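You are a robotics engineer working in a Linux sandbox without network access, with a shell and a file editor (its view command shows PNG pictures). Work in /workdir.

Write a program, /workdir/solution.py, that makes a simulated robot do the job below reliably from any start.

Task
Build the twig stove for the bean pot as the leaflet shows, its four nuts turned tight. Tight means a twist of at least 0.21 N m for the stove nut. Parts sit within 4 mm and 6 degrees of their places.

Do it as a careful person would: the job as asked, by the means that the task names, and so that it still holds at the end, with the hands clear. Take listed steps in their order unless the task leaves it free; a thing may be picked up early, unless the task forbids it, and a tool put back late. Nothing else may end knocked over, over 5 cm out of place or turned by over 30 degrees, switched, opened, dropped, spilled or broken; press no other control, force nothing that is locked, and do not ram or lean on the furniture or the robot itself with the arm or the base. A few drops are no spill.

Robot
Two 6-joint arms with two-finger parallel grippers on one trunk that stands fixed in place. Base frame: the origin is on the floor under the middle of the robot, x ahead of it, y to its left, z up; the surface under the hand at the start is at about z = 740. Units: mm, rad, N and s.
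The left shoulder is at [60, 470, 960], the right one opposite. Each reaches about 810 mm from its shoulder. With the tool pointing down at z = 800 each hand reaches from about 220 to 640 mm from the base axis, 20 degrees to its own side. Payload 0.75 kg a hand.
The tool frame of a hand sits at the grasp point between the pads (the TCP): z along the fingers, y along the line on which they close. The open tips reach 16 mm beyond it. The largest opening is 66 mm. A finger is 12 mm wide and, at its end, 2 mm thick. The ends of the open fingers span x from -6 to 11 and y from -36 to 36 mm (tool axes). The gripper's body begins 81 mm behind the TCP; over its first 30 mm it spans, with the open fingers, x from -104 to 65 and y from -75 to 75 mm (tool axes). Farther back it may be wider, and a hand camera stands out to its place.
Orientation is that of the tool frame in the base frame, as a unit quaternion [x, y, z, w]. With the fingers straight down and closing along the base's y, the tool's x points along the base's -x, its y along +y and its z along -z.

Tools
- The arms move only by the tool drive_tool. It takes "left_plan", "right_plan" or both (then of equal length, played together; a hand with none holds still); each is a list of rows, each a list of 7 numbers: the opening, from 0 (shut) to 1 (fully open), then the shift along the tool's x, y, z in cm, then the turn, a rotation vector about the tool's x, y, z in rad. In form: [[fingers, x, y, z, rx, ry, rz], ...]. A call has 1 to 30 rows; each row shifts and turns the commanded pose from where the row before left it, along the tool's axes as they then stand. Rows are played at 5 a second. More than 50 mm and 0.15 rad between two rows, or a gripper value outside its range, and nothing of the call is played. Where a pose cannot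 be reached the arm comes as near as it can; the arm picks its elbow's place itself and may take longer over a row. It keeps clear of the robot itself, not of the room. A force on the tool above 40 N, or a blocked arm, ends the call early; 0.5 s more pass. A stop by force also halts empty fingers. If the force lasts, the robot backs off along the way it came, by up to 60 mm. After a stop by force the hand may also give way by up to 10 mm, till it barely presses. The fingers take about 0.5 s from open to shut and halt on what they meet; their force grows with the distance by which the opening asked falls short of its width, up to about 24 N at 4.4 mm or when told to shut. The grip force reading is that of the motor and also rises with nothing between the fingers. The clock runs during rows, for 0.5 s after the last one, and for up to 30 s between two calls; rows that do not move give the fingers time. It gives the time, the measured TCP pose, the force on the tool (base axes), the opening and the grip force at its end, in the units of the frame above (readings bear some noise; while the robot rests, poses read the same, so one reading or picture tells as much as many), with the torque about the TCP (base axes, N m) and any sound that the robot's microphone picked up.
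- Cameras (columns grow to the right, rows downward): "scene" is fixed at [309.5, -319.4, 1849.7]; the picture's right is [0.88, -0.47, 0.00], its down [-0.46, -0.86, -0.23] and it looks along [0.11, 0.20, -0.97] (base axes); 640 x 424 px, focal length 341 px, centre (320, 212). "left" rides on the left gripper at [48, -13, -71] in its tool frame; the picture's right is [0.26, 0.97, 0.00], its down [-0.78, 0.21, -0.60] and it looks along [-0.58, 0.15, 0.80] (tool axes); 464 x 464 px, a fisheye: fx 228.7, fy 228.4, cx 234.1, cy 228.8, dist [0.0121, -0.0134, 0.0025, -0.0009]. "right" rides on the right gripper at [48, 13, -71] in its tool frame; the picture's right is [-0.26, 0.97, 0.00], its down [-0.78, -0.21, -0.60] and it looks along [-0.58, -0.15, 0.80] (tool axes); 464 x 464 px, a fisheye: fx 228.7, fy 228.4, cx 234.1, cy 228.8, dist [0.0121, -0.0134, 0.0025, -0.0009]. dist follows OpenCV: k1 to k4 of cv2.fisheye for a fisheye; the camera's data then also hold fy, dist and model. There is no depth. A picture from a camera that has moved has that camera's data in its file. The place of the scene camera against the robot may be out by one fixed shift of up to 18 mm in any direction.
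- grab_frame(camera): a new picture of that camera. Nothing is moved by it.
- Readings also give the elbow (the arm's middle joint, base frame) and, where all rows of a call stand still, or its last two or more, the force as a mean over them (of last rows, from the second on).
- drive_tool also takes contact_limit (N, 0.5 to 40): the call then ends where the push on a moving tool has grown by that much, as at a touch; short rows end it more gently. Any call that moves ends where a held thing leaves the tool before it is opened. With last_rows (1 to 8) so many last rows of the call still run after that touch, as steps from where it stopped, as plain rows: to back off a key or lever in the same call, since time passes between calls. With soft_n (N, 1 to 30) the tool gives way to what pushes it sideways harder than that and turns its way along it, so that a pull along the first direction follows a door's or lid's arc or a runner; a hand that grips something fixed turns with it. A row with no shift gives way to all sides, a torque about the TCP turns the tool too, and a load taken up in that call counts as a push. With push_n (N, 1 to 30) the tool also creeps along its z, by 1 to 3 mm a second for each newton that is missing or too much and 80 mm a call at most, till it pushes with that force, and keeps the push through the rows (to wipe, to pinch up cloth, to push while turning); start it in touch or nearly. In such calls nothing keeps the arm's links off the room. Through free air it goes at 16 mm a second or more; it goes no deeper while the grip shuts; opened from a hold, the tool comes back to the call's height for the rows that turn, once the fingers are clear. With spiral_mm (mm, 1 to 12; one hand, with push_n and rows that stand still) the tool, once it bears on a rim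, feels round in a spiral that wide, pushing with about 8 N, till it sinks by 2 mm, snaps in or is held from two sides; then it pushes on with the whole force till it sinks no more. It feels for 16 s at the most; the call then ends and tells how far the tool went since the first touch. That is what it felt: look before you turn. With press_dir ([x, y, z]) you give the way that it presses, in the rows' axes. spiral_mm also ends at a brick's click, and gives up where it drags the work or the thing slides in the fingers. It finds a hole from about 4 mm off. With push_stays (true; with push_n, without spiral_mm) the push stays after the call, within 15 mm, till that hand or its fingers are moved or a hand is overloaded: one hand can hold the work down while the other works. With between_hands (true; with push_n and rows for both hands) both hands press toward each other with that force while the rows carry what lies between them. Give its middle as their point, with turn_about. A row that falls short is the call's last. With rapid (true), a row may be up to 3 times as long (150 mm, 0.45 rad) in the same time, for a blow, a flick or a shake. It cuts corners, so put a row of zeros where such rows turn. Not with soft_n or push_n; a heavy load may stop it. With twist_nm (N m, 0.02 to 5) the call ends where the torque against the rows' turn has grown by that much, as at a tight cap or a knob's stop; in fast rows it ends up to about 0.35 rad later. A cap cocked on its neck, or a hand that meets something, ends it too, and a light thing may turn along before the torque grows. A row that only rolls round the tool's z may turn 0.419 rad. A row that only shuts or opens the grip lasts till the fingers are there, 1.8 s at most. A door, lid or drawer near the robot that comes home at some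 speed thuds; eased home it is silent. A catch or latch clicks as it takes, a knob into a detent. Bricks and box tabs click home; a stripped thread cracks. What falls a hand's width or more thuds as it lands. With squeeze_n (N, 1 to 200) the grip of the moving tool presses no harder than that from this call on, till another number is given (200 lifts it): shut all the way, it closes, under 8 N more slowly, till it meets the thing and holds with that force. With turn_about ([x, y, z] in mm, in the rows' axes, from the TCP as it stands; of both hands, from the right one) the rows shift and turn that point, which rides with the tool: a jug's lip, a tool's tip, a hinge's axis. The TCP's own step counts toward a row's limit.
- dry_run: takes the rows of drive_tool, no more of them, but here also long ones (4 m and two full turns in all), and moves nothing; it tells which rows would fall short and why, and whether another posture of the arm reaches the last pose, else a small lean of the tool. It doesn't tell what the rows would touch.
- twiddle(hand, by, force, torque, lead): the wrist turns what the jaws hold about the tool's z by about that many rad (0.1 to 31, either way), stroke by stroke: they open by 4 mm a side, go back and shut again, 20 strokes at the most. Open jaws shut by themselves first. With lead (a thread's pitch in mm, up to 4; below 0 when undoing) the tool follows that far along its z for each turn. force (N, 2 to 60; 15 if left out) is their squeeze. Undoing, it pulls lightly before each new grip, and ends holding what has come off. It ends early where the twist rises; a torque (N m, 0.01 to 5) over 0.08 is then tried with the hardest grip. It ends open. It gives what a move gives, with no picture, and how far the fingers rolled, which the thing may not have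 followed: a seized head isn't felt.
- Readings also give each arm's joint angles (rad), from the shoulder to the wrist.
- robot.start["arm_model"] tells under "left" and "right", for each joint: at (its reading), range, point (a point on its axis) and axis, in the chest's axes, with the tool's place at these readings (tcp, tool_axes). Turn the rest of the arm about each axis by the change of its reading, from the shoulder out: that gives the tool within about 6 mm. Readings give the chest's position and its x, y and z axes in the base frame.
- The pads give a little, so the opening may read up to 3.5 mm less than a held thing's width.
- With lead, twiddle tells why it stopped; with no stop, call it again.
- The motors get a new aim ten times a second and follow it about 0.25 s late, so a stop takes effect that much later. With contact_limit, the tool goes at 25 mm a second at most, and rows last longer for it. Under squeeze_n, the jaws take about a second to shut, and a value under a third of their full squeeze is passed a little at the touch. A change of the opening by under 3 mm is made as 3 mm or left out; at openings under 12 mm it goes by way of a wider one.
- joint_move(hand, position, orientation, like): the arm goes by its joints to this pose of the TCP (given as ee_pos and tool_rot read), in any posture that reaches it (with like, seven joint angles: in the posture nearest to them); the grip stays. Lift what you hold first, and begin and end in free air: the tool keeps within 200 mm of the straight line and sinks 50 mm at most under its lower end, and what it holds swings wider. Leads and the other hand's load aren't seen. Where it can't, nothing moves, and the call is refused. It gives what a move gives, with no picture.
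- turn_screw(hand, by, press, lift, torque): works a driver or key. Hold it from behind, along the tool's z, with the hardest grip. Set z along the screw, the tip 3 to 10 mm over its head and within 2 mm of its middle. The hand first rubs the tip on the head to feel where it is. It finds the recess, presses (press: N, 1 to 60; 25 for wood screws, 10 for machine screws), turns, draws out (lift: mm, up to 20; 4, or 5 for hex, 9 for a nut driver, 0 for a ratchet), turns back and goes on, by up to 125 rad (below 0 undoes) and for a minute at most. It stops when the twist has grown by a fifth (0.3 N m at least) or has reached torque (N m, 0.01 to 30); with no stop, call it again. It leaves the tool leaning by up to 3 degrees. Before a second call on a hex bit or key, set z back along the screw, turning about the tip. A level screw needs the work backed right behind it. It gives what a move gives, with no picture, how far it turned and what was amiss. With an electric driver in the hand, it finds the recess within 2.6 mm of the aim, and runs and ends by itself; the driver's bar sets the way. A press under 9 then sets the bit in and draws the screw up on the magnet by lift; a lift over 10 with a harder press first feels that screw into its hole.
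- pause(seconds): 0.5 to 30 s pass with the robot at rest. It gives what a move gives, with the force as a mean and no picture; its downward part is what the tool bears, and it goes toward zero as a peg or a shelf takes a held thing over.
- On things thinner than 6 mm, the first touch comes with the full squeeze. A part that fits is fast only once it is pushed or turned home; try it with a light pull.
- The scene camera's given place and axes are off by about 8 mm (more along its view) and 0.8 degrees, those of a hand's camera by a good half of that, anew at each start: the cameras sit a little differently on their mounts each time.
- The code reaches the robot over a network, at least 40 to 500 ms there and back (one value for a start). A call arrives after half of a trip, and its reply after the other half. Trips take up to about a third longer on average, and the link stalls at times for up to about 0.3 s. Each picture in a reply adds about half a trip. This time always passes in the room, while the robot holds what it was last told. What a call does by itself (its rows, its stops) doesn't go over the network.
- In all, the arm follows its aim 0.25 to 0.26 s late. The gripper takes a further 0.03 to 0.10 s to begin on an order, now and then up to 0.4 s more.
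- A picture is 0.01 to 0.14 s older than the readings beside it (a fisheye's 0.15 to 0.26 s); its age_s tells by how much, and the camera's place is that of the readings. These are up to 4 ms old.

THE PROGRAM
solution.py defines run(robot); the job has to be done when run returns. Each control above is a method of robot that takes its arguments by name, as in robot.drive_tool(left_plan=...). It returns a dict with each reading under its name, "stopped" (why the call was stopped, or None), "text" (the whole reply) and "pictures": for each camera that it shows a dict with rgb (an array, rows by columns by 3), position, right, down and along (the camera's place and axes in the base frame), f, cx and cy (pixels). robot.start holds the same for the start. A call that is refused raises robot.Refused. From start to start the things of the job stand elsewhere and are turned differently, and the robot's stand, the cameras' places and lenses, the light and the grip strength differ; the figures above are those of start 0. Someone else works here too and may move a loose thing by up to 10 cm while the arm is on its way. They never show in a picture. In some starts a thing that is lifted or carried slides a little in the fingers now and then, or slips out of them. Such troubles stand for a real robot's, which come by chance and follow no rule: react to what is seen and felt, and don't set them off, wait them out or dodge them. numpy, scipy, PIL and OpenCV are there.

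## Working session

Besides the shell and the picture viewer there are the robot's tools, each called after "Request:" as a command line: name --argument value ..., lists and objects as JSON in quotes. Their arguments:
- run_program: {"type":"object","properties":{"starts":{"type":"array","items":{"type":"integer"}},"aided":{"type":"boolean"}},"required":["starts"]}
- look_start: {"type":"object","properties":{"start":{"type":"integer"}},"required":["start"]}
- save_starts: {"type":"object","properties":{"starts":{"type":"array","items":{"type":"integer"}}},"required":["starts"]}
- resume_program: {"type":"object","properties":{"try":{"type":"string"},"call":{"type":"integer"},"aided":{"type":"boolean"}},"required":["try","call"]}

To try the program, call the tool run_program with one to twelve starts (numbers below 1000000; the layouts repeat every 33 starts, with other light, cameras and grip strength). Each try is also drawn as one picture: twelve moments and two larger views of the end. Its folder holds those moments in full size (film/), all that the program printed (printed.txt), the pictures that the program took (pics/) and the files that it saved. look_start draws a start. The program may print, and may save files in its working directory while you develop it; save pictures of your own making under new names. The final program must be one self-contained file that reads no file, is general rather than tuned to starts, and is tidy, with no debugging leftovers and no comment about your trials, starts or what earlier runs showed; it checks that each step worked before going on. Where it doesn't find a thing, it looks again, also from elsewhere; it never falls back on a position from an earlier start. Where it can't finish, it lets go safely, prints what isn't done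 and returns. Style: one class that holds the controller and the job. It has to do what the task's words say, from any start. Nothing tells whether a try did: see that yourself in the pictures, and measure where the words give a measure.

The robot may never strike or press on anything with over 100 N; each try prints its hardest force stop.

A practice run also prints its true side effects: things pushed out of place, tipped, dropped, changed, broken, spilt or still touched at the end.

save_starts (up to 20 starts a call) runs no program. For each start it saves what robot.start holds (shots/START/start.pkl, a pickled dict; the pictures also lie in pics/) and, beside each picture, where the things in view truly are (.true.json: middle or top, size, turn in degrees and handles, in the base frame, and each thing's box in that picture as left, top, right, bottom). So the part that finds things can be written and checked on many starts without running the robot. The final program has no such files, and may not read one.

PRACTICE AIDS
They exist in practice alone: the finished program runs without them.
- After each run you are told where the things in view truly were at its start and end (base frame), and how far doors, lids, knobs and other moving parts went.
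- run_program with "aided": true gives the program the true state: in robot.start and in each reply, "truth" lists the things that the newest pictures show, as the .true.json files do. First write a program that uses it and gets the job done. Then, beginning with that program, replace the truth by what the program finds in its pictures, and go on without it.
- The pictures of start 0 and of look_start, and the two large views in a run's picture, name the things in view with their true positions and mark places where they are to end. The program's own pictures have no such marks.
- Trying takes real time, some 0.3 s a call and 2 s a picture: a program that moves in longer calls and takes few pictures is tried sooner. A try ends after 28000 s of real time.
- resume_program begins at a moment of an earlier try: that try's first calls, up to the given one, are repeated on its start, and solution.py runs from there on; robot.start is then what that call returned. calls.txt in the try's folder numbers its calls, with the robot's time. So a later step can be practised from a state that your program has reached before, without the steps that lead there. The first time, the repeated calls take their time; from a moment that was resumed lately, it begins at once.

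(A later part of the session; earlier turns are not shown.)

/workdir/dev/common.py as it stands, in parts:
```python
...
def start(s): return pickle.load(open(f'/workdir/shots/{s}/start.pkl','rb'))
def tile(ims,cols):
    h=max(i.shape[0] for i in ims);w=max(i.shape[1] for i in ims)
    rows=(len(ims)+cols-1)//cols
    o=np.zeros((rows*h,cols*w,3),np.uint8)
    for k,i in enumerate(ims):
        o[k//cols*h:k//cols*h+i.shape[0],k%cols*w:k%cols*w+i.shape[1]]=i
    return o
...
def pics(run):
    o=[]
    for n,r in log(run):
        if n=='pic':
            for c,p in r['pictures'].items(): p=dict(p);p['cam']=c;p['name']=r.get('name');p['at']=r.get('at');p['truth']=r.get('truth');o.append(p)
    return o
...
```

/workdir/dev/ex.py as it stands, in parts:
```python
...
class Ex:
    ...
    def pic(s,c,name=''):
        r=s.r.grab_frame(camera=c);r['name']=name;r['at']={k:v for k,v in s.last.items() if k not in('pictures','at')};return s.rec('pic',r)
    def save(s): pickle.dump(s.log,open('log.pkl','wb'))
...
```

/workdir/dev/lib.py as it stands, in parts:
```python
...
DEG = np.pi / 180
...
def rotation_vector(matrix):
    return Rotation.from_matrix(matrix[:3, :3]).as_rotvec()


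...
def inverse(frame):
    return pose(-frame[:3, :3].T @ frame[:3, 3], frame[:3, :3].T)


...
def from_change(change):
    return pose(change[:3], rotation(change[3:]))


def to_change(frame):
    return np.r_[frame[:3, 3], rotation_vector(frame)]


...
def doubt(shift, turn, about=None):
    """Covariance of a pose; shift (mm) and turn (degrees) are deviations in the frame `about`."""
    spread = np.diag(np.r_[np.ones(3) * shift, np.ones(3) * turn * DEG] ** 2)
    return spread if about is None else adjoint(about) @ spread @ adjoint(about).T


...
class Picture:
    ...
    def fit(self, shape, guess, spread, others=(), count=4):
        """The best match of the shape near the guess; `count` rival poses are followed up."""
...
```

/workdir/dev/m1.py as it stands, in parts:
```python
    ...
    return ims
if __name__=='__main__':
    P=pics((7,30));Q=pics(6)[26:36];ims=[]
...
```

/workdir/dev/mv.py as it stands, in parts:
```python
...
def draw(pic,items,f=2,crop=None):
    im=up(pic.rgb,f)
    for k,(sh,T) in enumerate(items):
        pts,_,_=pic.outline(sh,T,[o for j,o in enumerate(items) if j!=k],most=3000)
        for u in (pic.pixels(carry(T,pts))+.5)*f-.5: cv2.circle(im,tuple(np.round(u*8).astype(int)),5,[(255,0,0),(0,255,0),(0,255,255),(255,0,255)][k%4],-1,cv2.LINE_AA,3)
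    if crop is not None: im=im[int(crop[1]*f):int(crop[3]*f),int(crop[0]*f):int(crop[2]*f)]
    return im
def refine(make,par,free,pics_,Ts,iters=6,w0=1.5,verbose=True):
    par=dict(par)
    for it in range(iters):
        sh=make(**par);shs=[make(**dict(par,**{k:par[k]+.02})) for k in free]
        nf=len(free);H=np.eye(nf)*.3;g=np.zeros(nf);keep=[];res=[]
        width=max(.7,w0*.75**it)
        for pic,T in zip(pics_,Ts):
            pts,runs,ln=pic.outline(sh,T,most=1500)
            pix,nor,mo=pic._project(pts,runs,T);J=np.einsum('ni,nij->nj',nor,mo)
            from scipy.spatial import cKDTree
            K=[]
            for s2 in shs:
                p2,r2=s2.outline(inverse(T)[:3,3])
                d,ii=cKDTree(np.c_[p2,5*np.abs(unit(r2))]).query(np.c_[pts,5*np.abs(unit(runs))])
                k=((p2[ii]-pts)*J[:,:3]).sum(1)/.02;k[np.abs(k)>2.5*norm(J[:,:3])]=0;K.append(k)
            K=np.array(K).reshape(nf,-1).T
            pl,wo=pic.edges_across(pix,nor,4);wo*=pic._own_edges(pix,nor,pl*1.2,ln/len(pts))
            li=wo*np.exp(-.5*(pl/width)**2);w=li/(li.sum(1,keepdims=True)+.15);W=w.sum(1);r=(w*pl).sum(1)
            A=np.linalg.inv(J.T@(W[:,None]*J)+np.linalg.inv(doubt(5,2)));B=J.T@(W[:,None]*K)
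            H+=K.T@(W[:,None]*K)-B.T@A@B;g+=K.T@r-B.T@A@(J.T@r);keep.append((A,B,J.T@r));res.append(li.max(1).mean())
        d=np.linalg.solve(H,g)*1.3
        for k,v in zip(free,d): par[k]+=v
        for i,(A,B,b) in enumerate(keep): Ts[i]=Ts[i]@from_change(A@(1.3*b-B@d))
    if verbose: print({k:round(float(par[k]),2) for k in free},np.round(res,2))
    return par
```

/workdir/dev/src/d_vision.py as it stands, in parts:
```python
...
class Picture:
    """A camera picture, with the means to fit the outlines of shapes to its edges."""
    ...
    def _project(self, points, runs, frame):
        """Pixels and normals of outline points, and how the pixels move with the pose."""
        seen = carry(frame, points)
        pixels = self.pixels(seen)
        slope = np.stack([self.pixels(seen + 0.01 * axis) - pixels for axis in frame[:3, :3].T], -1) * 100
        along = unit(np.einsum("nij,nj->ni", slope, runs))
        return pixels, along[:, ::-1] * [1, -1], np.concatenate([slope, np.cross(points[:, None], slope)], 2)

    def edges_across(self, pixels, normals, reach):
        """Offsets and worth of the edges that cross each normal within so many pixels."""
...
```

View /workdir/view/a.png

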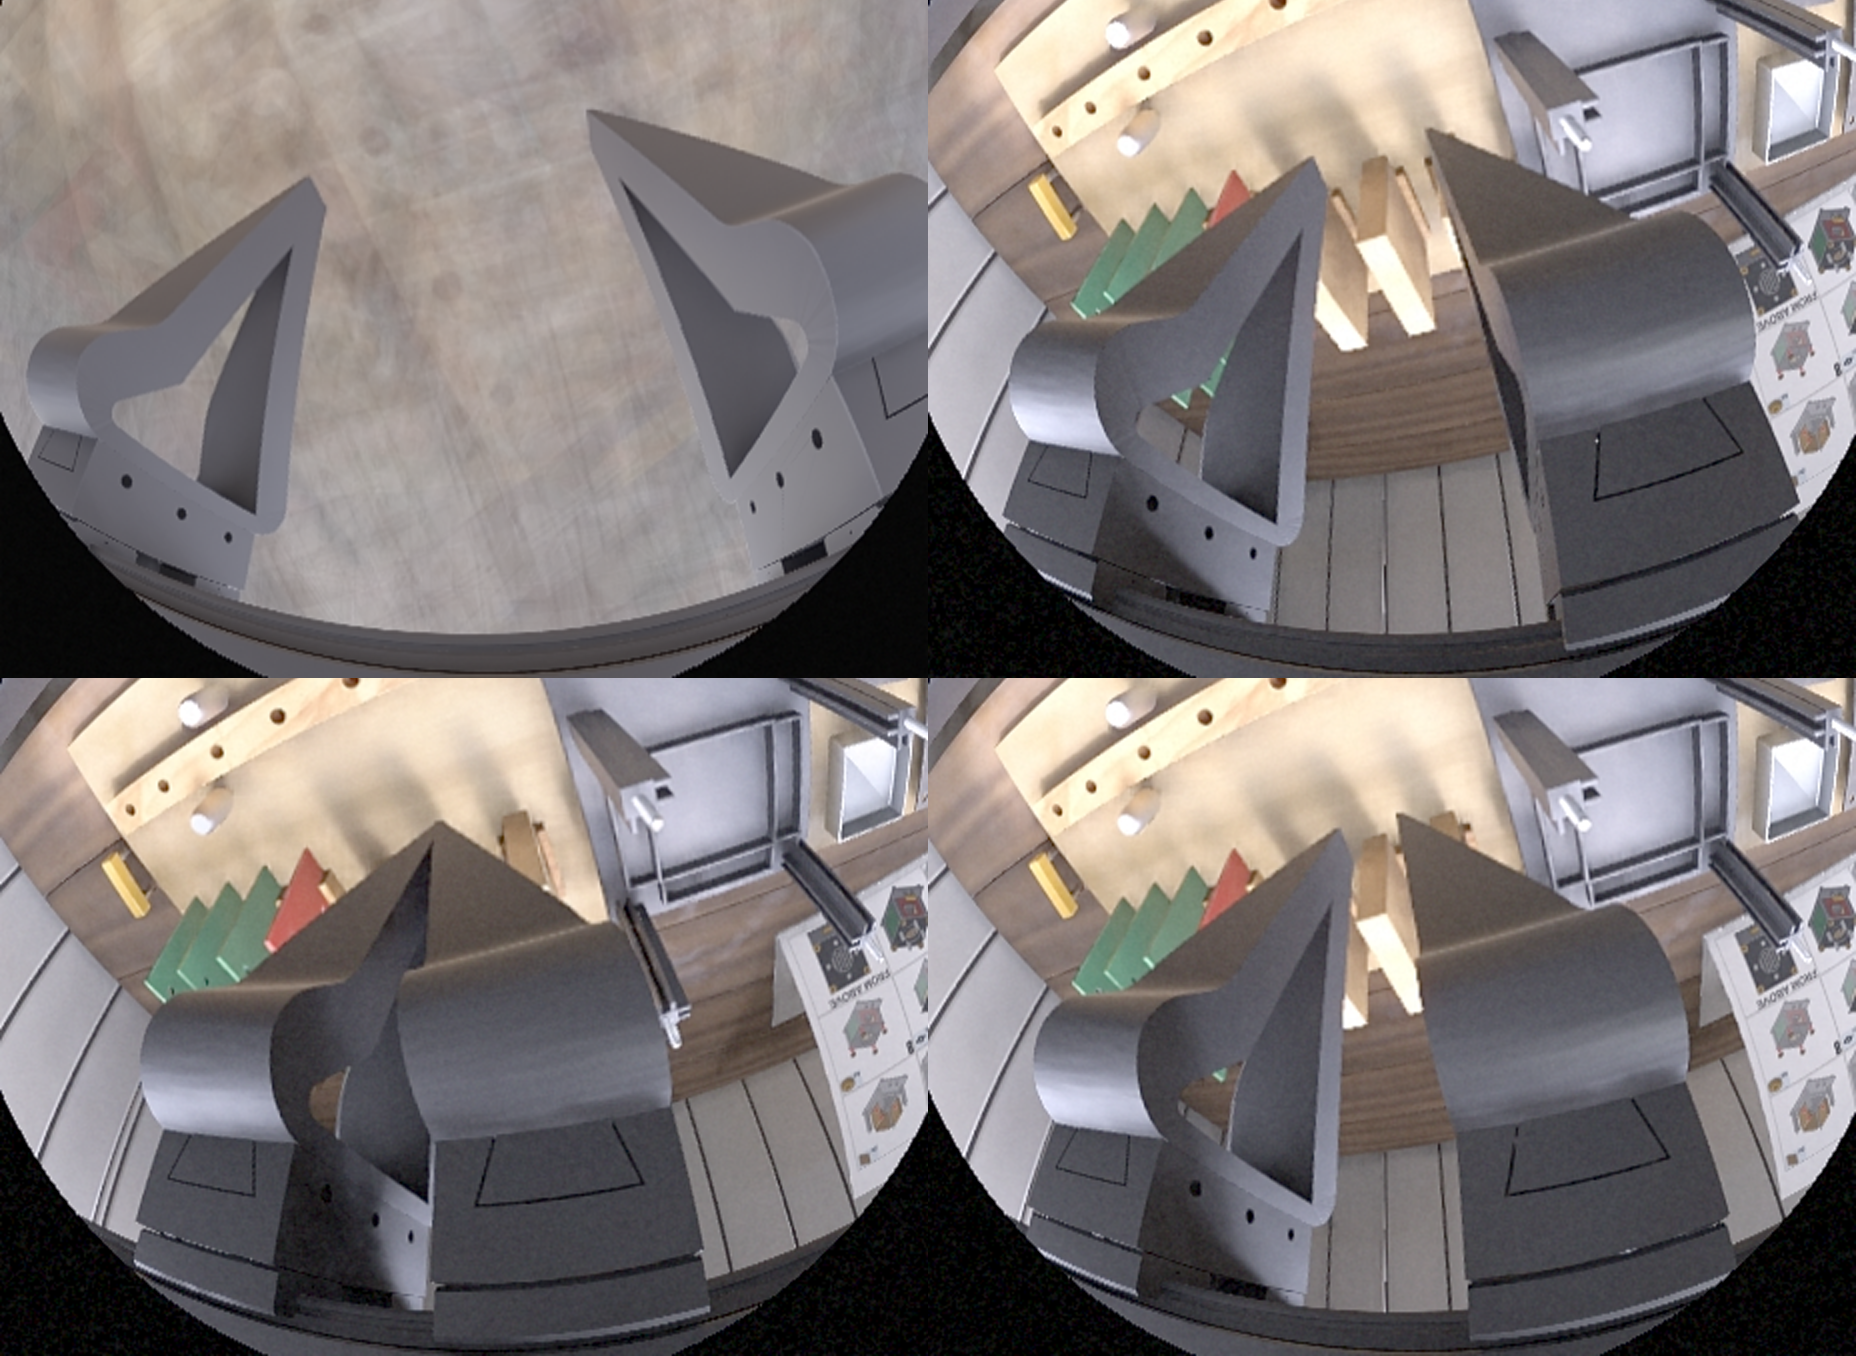

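View /workdir/view/b.png

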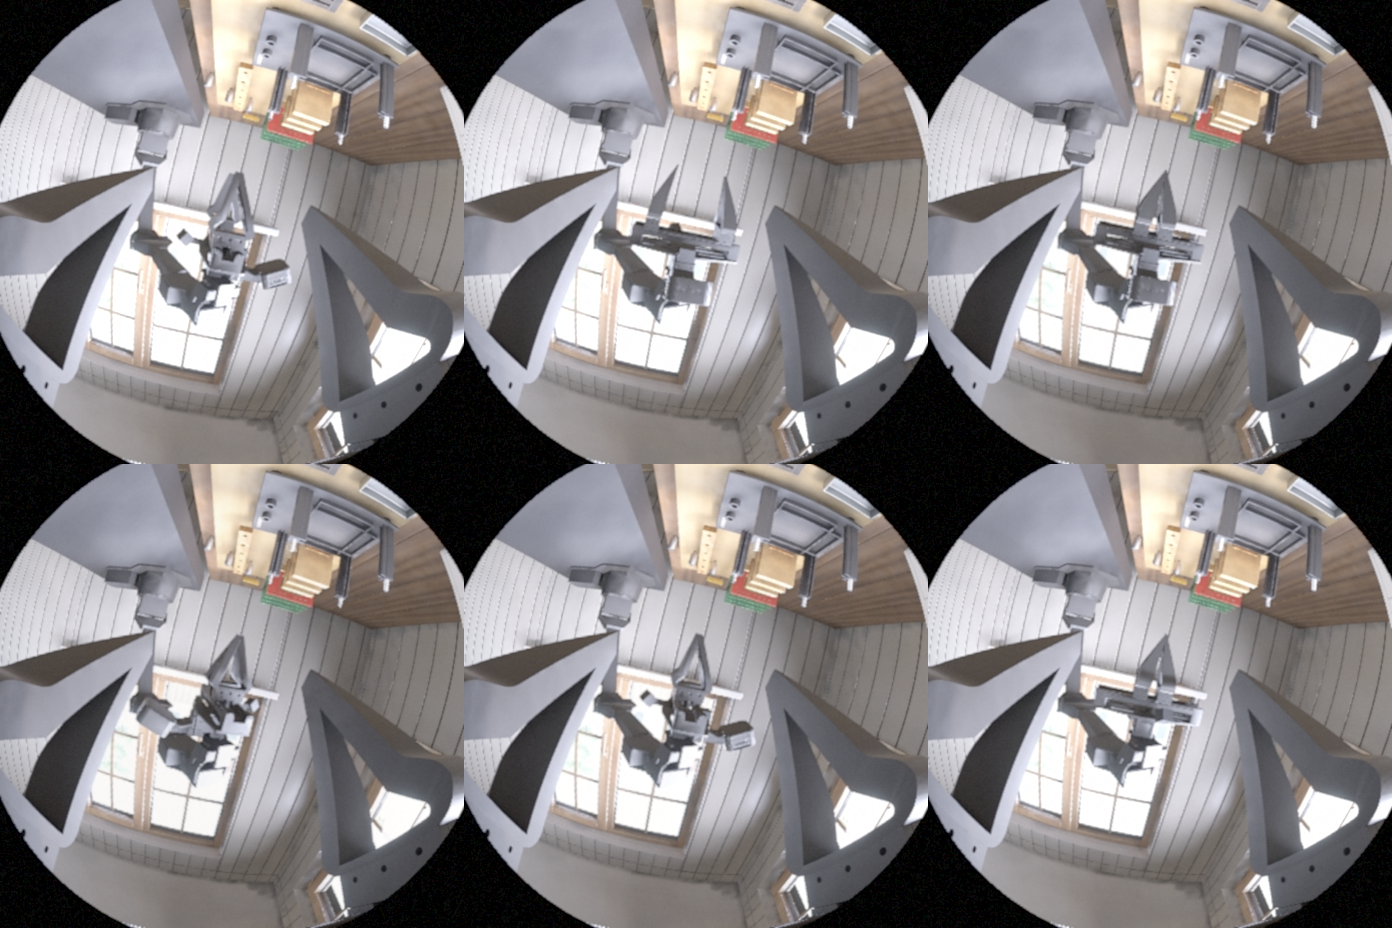

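```bash
cd /workdir/dev; cat > f2.py <<'E'
from mv import *
MR=np.array([[-0.25668, -0.77553, -0.57677, 48.3], [0.9665, -0.20576, -0.15345, 12.9], [0.00033, -0.59684, 0.80236, -70.6], [0.0, 0.0, 0.0, 1.0]])
MM={'right':MR,'left':np.diag([1,-1,1,1.])@MR@np.diag([-1,1,1,1.])}
V=dict(A=(9,.2,19.5),A2=(9,1.6,19.5),B=(.6,-.3,19),C=(1.9,2.4,1.8),D=(-16.3,7.1,-51.8),E=(11.4,6.1,-40.6),F=(21.1,6,-37),G=(20.1,24,-34.3),I=(-27,7,-47),H1=(13,7.6,-58.6),H2=(1,7.6,-58.6),H3=(-11,7.6,-58.6))
N=list(V);V=np.array([V[k] for k in N],float)
SEG=[('A2','G',40),('B','I',40),('A','B',6),('A','F',20),('C','D',25),('C','E',20)]
W=[];O=[];R=[]
for a,b,n in SEG:
    for t in np.linspace(.04,.9,n): w=np.zeros(len(N));w[N.index(a)]=1-t;w[N.index(b)]=t;W.append(w);O.append(np.zeros(3));R.append((V[N.index(b)]-V[N.index(a)])/n)
for k in('H1','H2','H3'):
    for a in np.arange(8)*np.pi/4: w=np.zeros(len(N));w[N.index(k)]=1;W.append(w);O.append(.9*np.array([np.cos(a),0,np.sin(a)]));R.append(.7*np.array([-np.sin(a),0,np.cos(a)]))
W,O,R=map(np.array,(W,O,R));FL=np.array([1,-1,1])
class Fing:
    def __init__(s,V,w): p=W@V+O+[0,w/2,0];s.p=np.vstack([p,p*FL]);s.r=np.vstack([R,R*FL])
    def outline(s,e): return s.p,s.r
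if __name__=='__main__':
  G=[]
  for s in list(range(35)):
    r=start(s)
    for h in MM: G.append([h,[(Picture(r['pictures'][h]),66)],None,s])
  P=pics((7,6));av=dict(P[0]);av['rgb']=np.mean([p['rgb'] for p in pics(6) if p['cam']=='right'],0)
  G.append(['right',[(Picture(av),66)]*3+[(Picture(p),p['at']['right_width']) for p in P[14:18]]*3,None,6])
  for g in G:
    M=MM[g[0]];m=g[1][0][0].fit(Fing(V,66),inverse(M),doubt(4,.5,M),count=6);g[2]=m.frame;g.append(m.share)
  print(np.sort([g[4] for g in G]))
  for it in range(10):
    H=np.eye(V.size)*1.;b=np.zeros(V.size);keep=[]
    for g in G:
        M=MM[g[0]];Fm=np.linalg.inv(doubt(4,.45,M));A=Fm.copy();bb=-Fm@to_change(M@g[2]);B=np.zeros((6,V.size))
        for pic,w in g[1]:
            f=Fing(V,w);pix,nor,mo=pic._project(f.p,f.r,g[2]);J=np.einsum('ni,nij->nj',nor,mo)
            K=(np.vstack([W,W])[:,:,None]*(J[:,:3]*np.repeat([[1,1,1],FL],len(W),0))[:,None]).reshape(len(J),-1)
            pl,wo=pic.edges_across(pix,nor,4);li=wo*np.exp(-.5*(pl/max(.8,2*.8**it))**2);ww=li/(li.sum(1,keepdims=True)+.15)
            if w<30: ww[len(W)*0+40:len(W)]=0
            Wt=ww.sum(1);r=(ww*pl).sum(1)
            A+=J.T@(Wt[:,None]*J);bb+=J.T@r;B+=J.T@(Wt[:,None]*K);H+=K.T@(Wt[:,None]*K);b+=K.T@r
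        A=np.linalg.inv(A);H-=B.T@A@B;b-=B.T@A@bb;keep.append((A,B,bb));g[4]=li.max(1).mean()
    d=np.linalg.solve(H,b);V=V+d.reshape(-1,3)
    for g,(A,B,bb) in zip(G,keep): g[2]=g[2]@from_change(A@(bb-B@d))
  for k,v in zip(N,V): print(k,v)
  E=np.array([np.r_[inverse(g[2])[:3,3]-MM[g[0]][:3,3],rotation_vector(inverse(g[2])@inverse(MM[g[0]]))/DEG] for g in G])
  print(np.sort([g[4] for g in G]));print(E[:-1:2].mean(0),E[:-1:2].std(0),E[1::2].mean(0),E[1::2].std(0),E[-1],abs(E).max(0))
  o=np.argsort([g[4] for g in G])
  save('a.png',tile([draw(G[i][1][0][0],[(Fing(V,66),G[i][2])],2,(0,110,464,440)) for i in list(o[:3])+[o[-2]]],2))
E
python3 f2.py
```

```text
[0.63 0.65 0.65 0.65 0.65 0.66 0.66 0.67 0.67 0.67 0.68 0.68 0.68 0.68 0.69 0.69 0.69 0.69 0.7  0.7  0.7  0.7  0.7  0.7  0.71 0.71 0.71 0.71 0.71 0.72 0.72 0.72 0.72 0.73 0.73 0.73 0.73 0.73 0.74
 0.74 0.74 0.74 0.74 0.74 0.74 0.74 0.74 0.75 0.75 0.75 0.75 0.75 0.75 0.75 0.75 0.75 0.75 0.75 0.76 0.76 0.76 0.76 0.76 0.76 0.76 0.78 0.78 0.79 0.79 0.8  0.81]
A [ 9.31  0.04 16.88]
A2 [ 8.52  0.97 19.14]
B [-0.9   0.02 17.08]
C [ 2.65  1.92 -0.66]
D [-15.69   6.91 -52.02]
E [ 10.57   5.89 -40.8 ]
F [ 19.18   6.14 -37.4 ]
G [ 19.09  24.47 -34.31]
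I [-24.04   6.25 -48.32]
H1 [ 12.45   8.07 -61.2 ]
H2 [  0.57   7.9  -61.22]
H3 [-11.19   7.68 -61.25]
[0.59 0.65 0.69 0.72 0.73 0.73 0.73 0.73 0.73 0.73 0.74 0.74 0.74 0.75 0.75 0.76 0.76 0.76 0.76 0.77 0.77 0.77 0.78 0.78 0.78 0.78 0.79 0.79 0.79 0.8  0.8  0.8  0.8  0.8  0.8  0.8  0.81 0.81 0.81
 0.81 0.82 0.82 0.82 0.82 0.82 0.82 0.83 0.83 0.83 0.83 0.83 0.83 0.83 0.83 0.84 0.84 0.84 0.84 0.85 0.85 0.85 0.86 0.86 0.86 0.86 0.86 0.87 0.87 0.88 0.88 0.9 ]
[-0.23 -0.26 -0.12 -0.1  -0.02 -0.08] [3.66 2.66 4.14 0.25 0.28 0.25] [ 0.08  0.3   0.18 -0.11  0.02 -0.09] [4.11 3.08 4.94 0.3  0.23 0.21] [ 6.11  6.04 -2.    0.18 -0.03 -0.18] [11.81  8.07 10.01  0.76  0.69  0.64]
```

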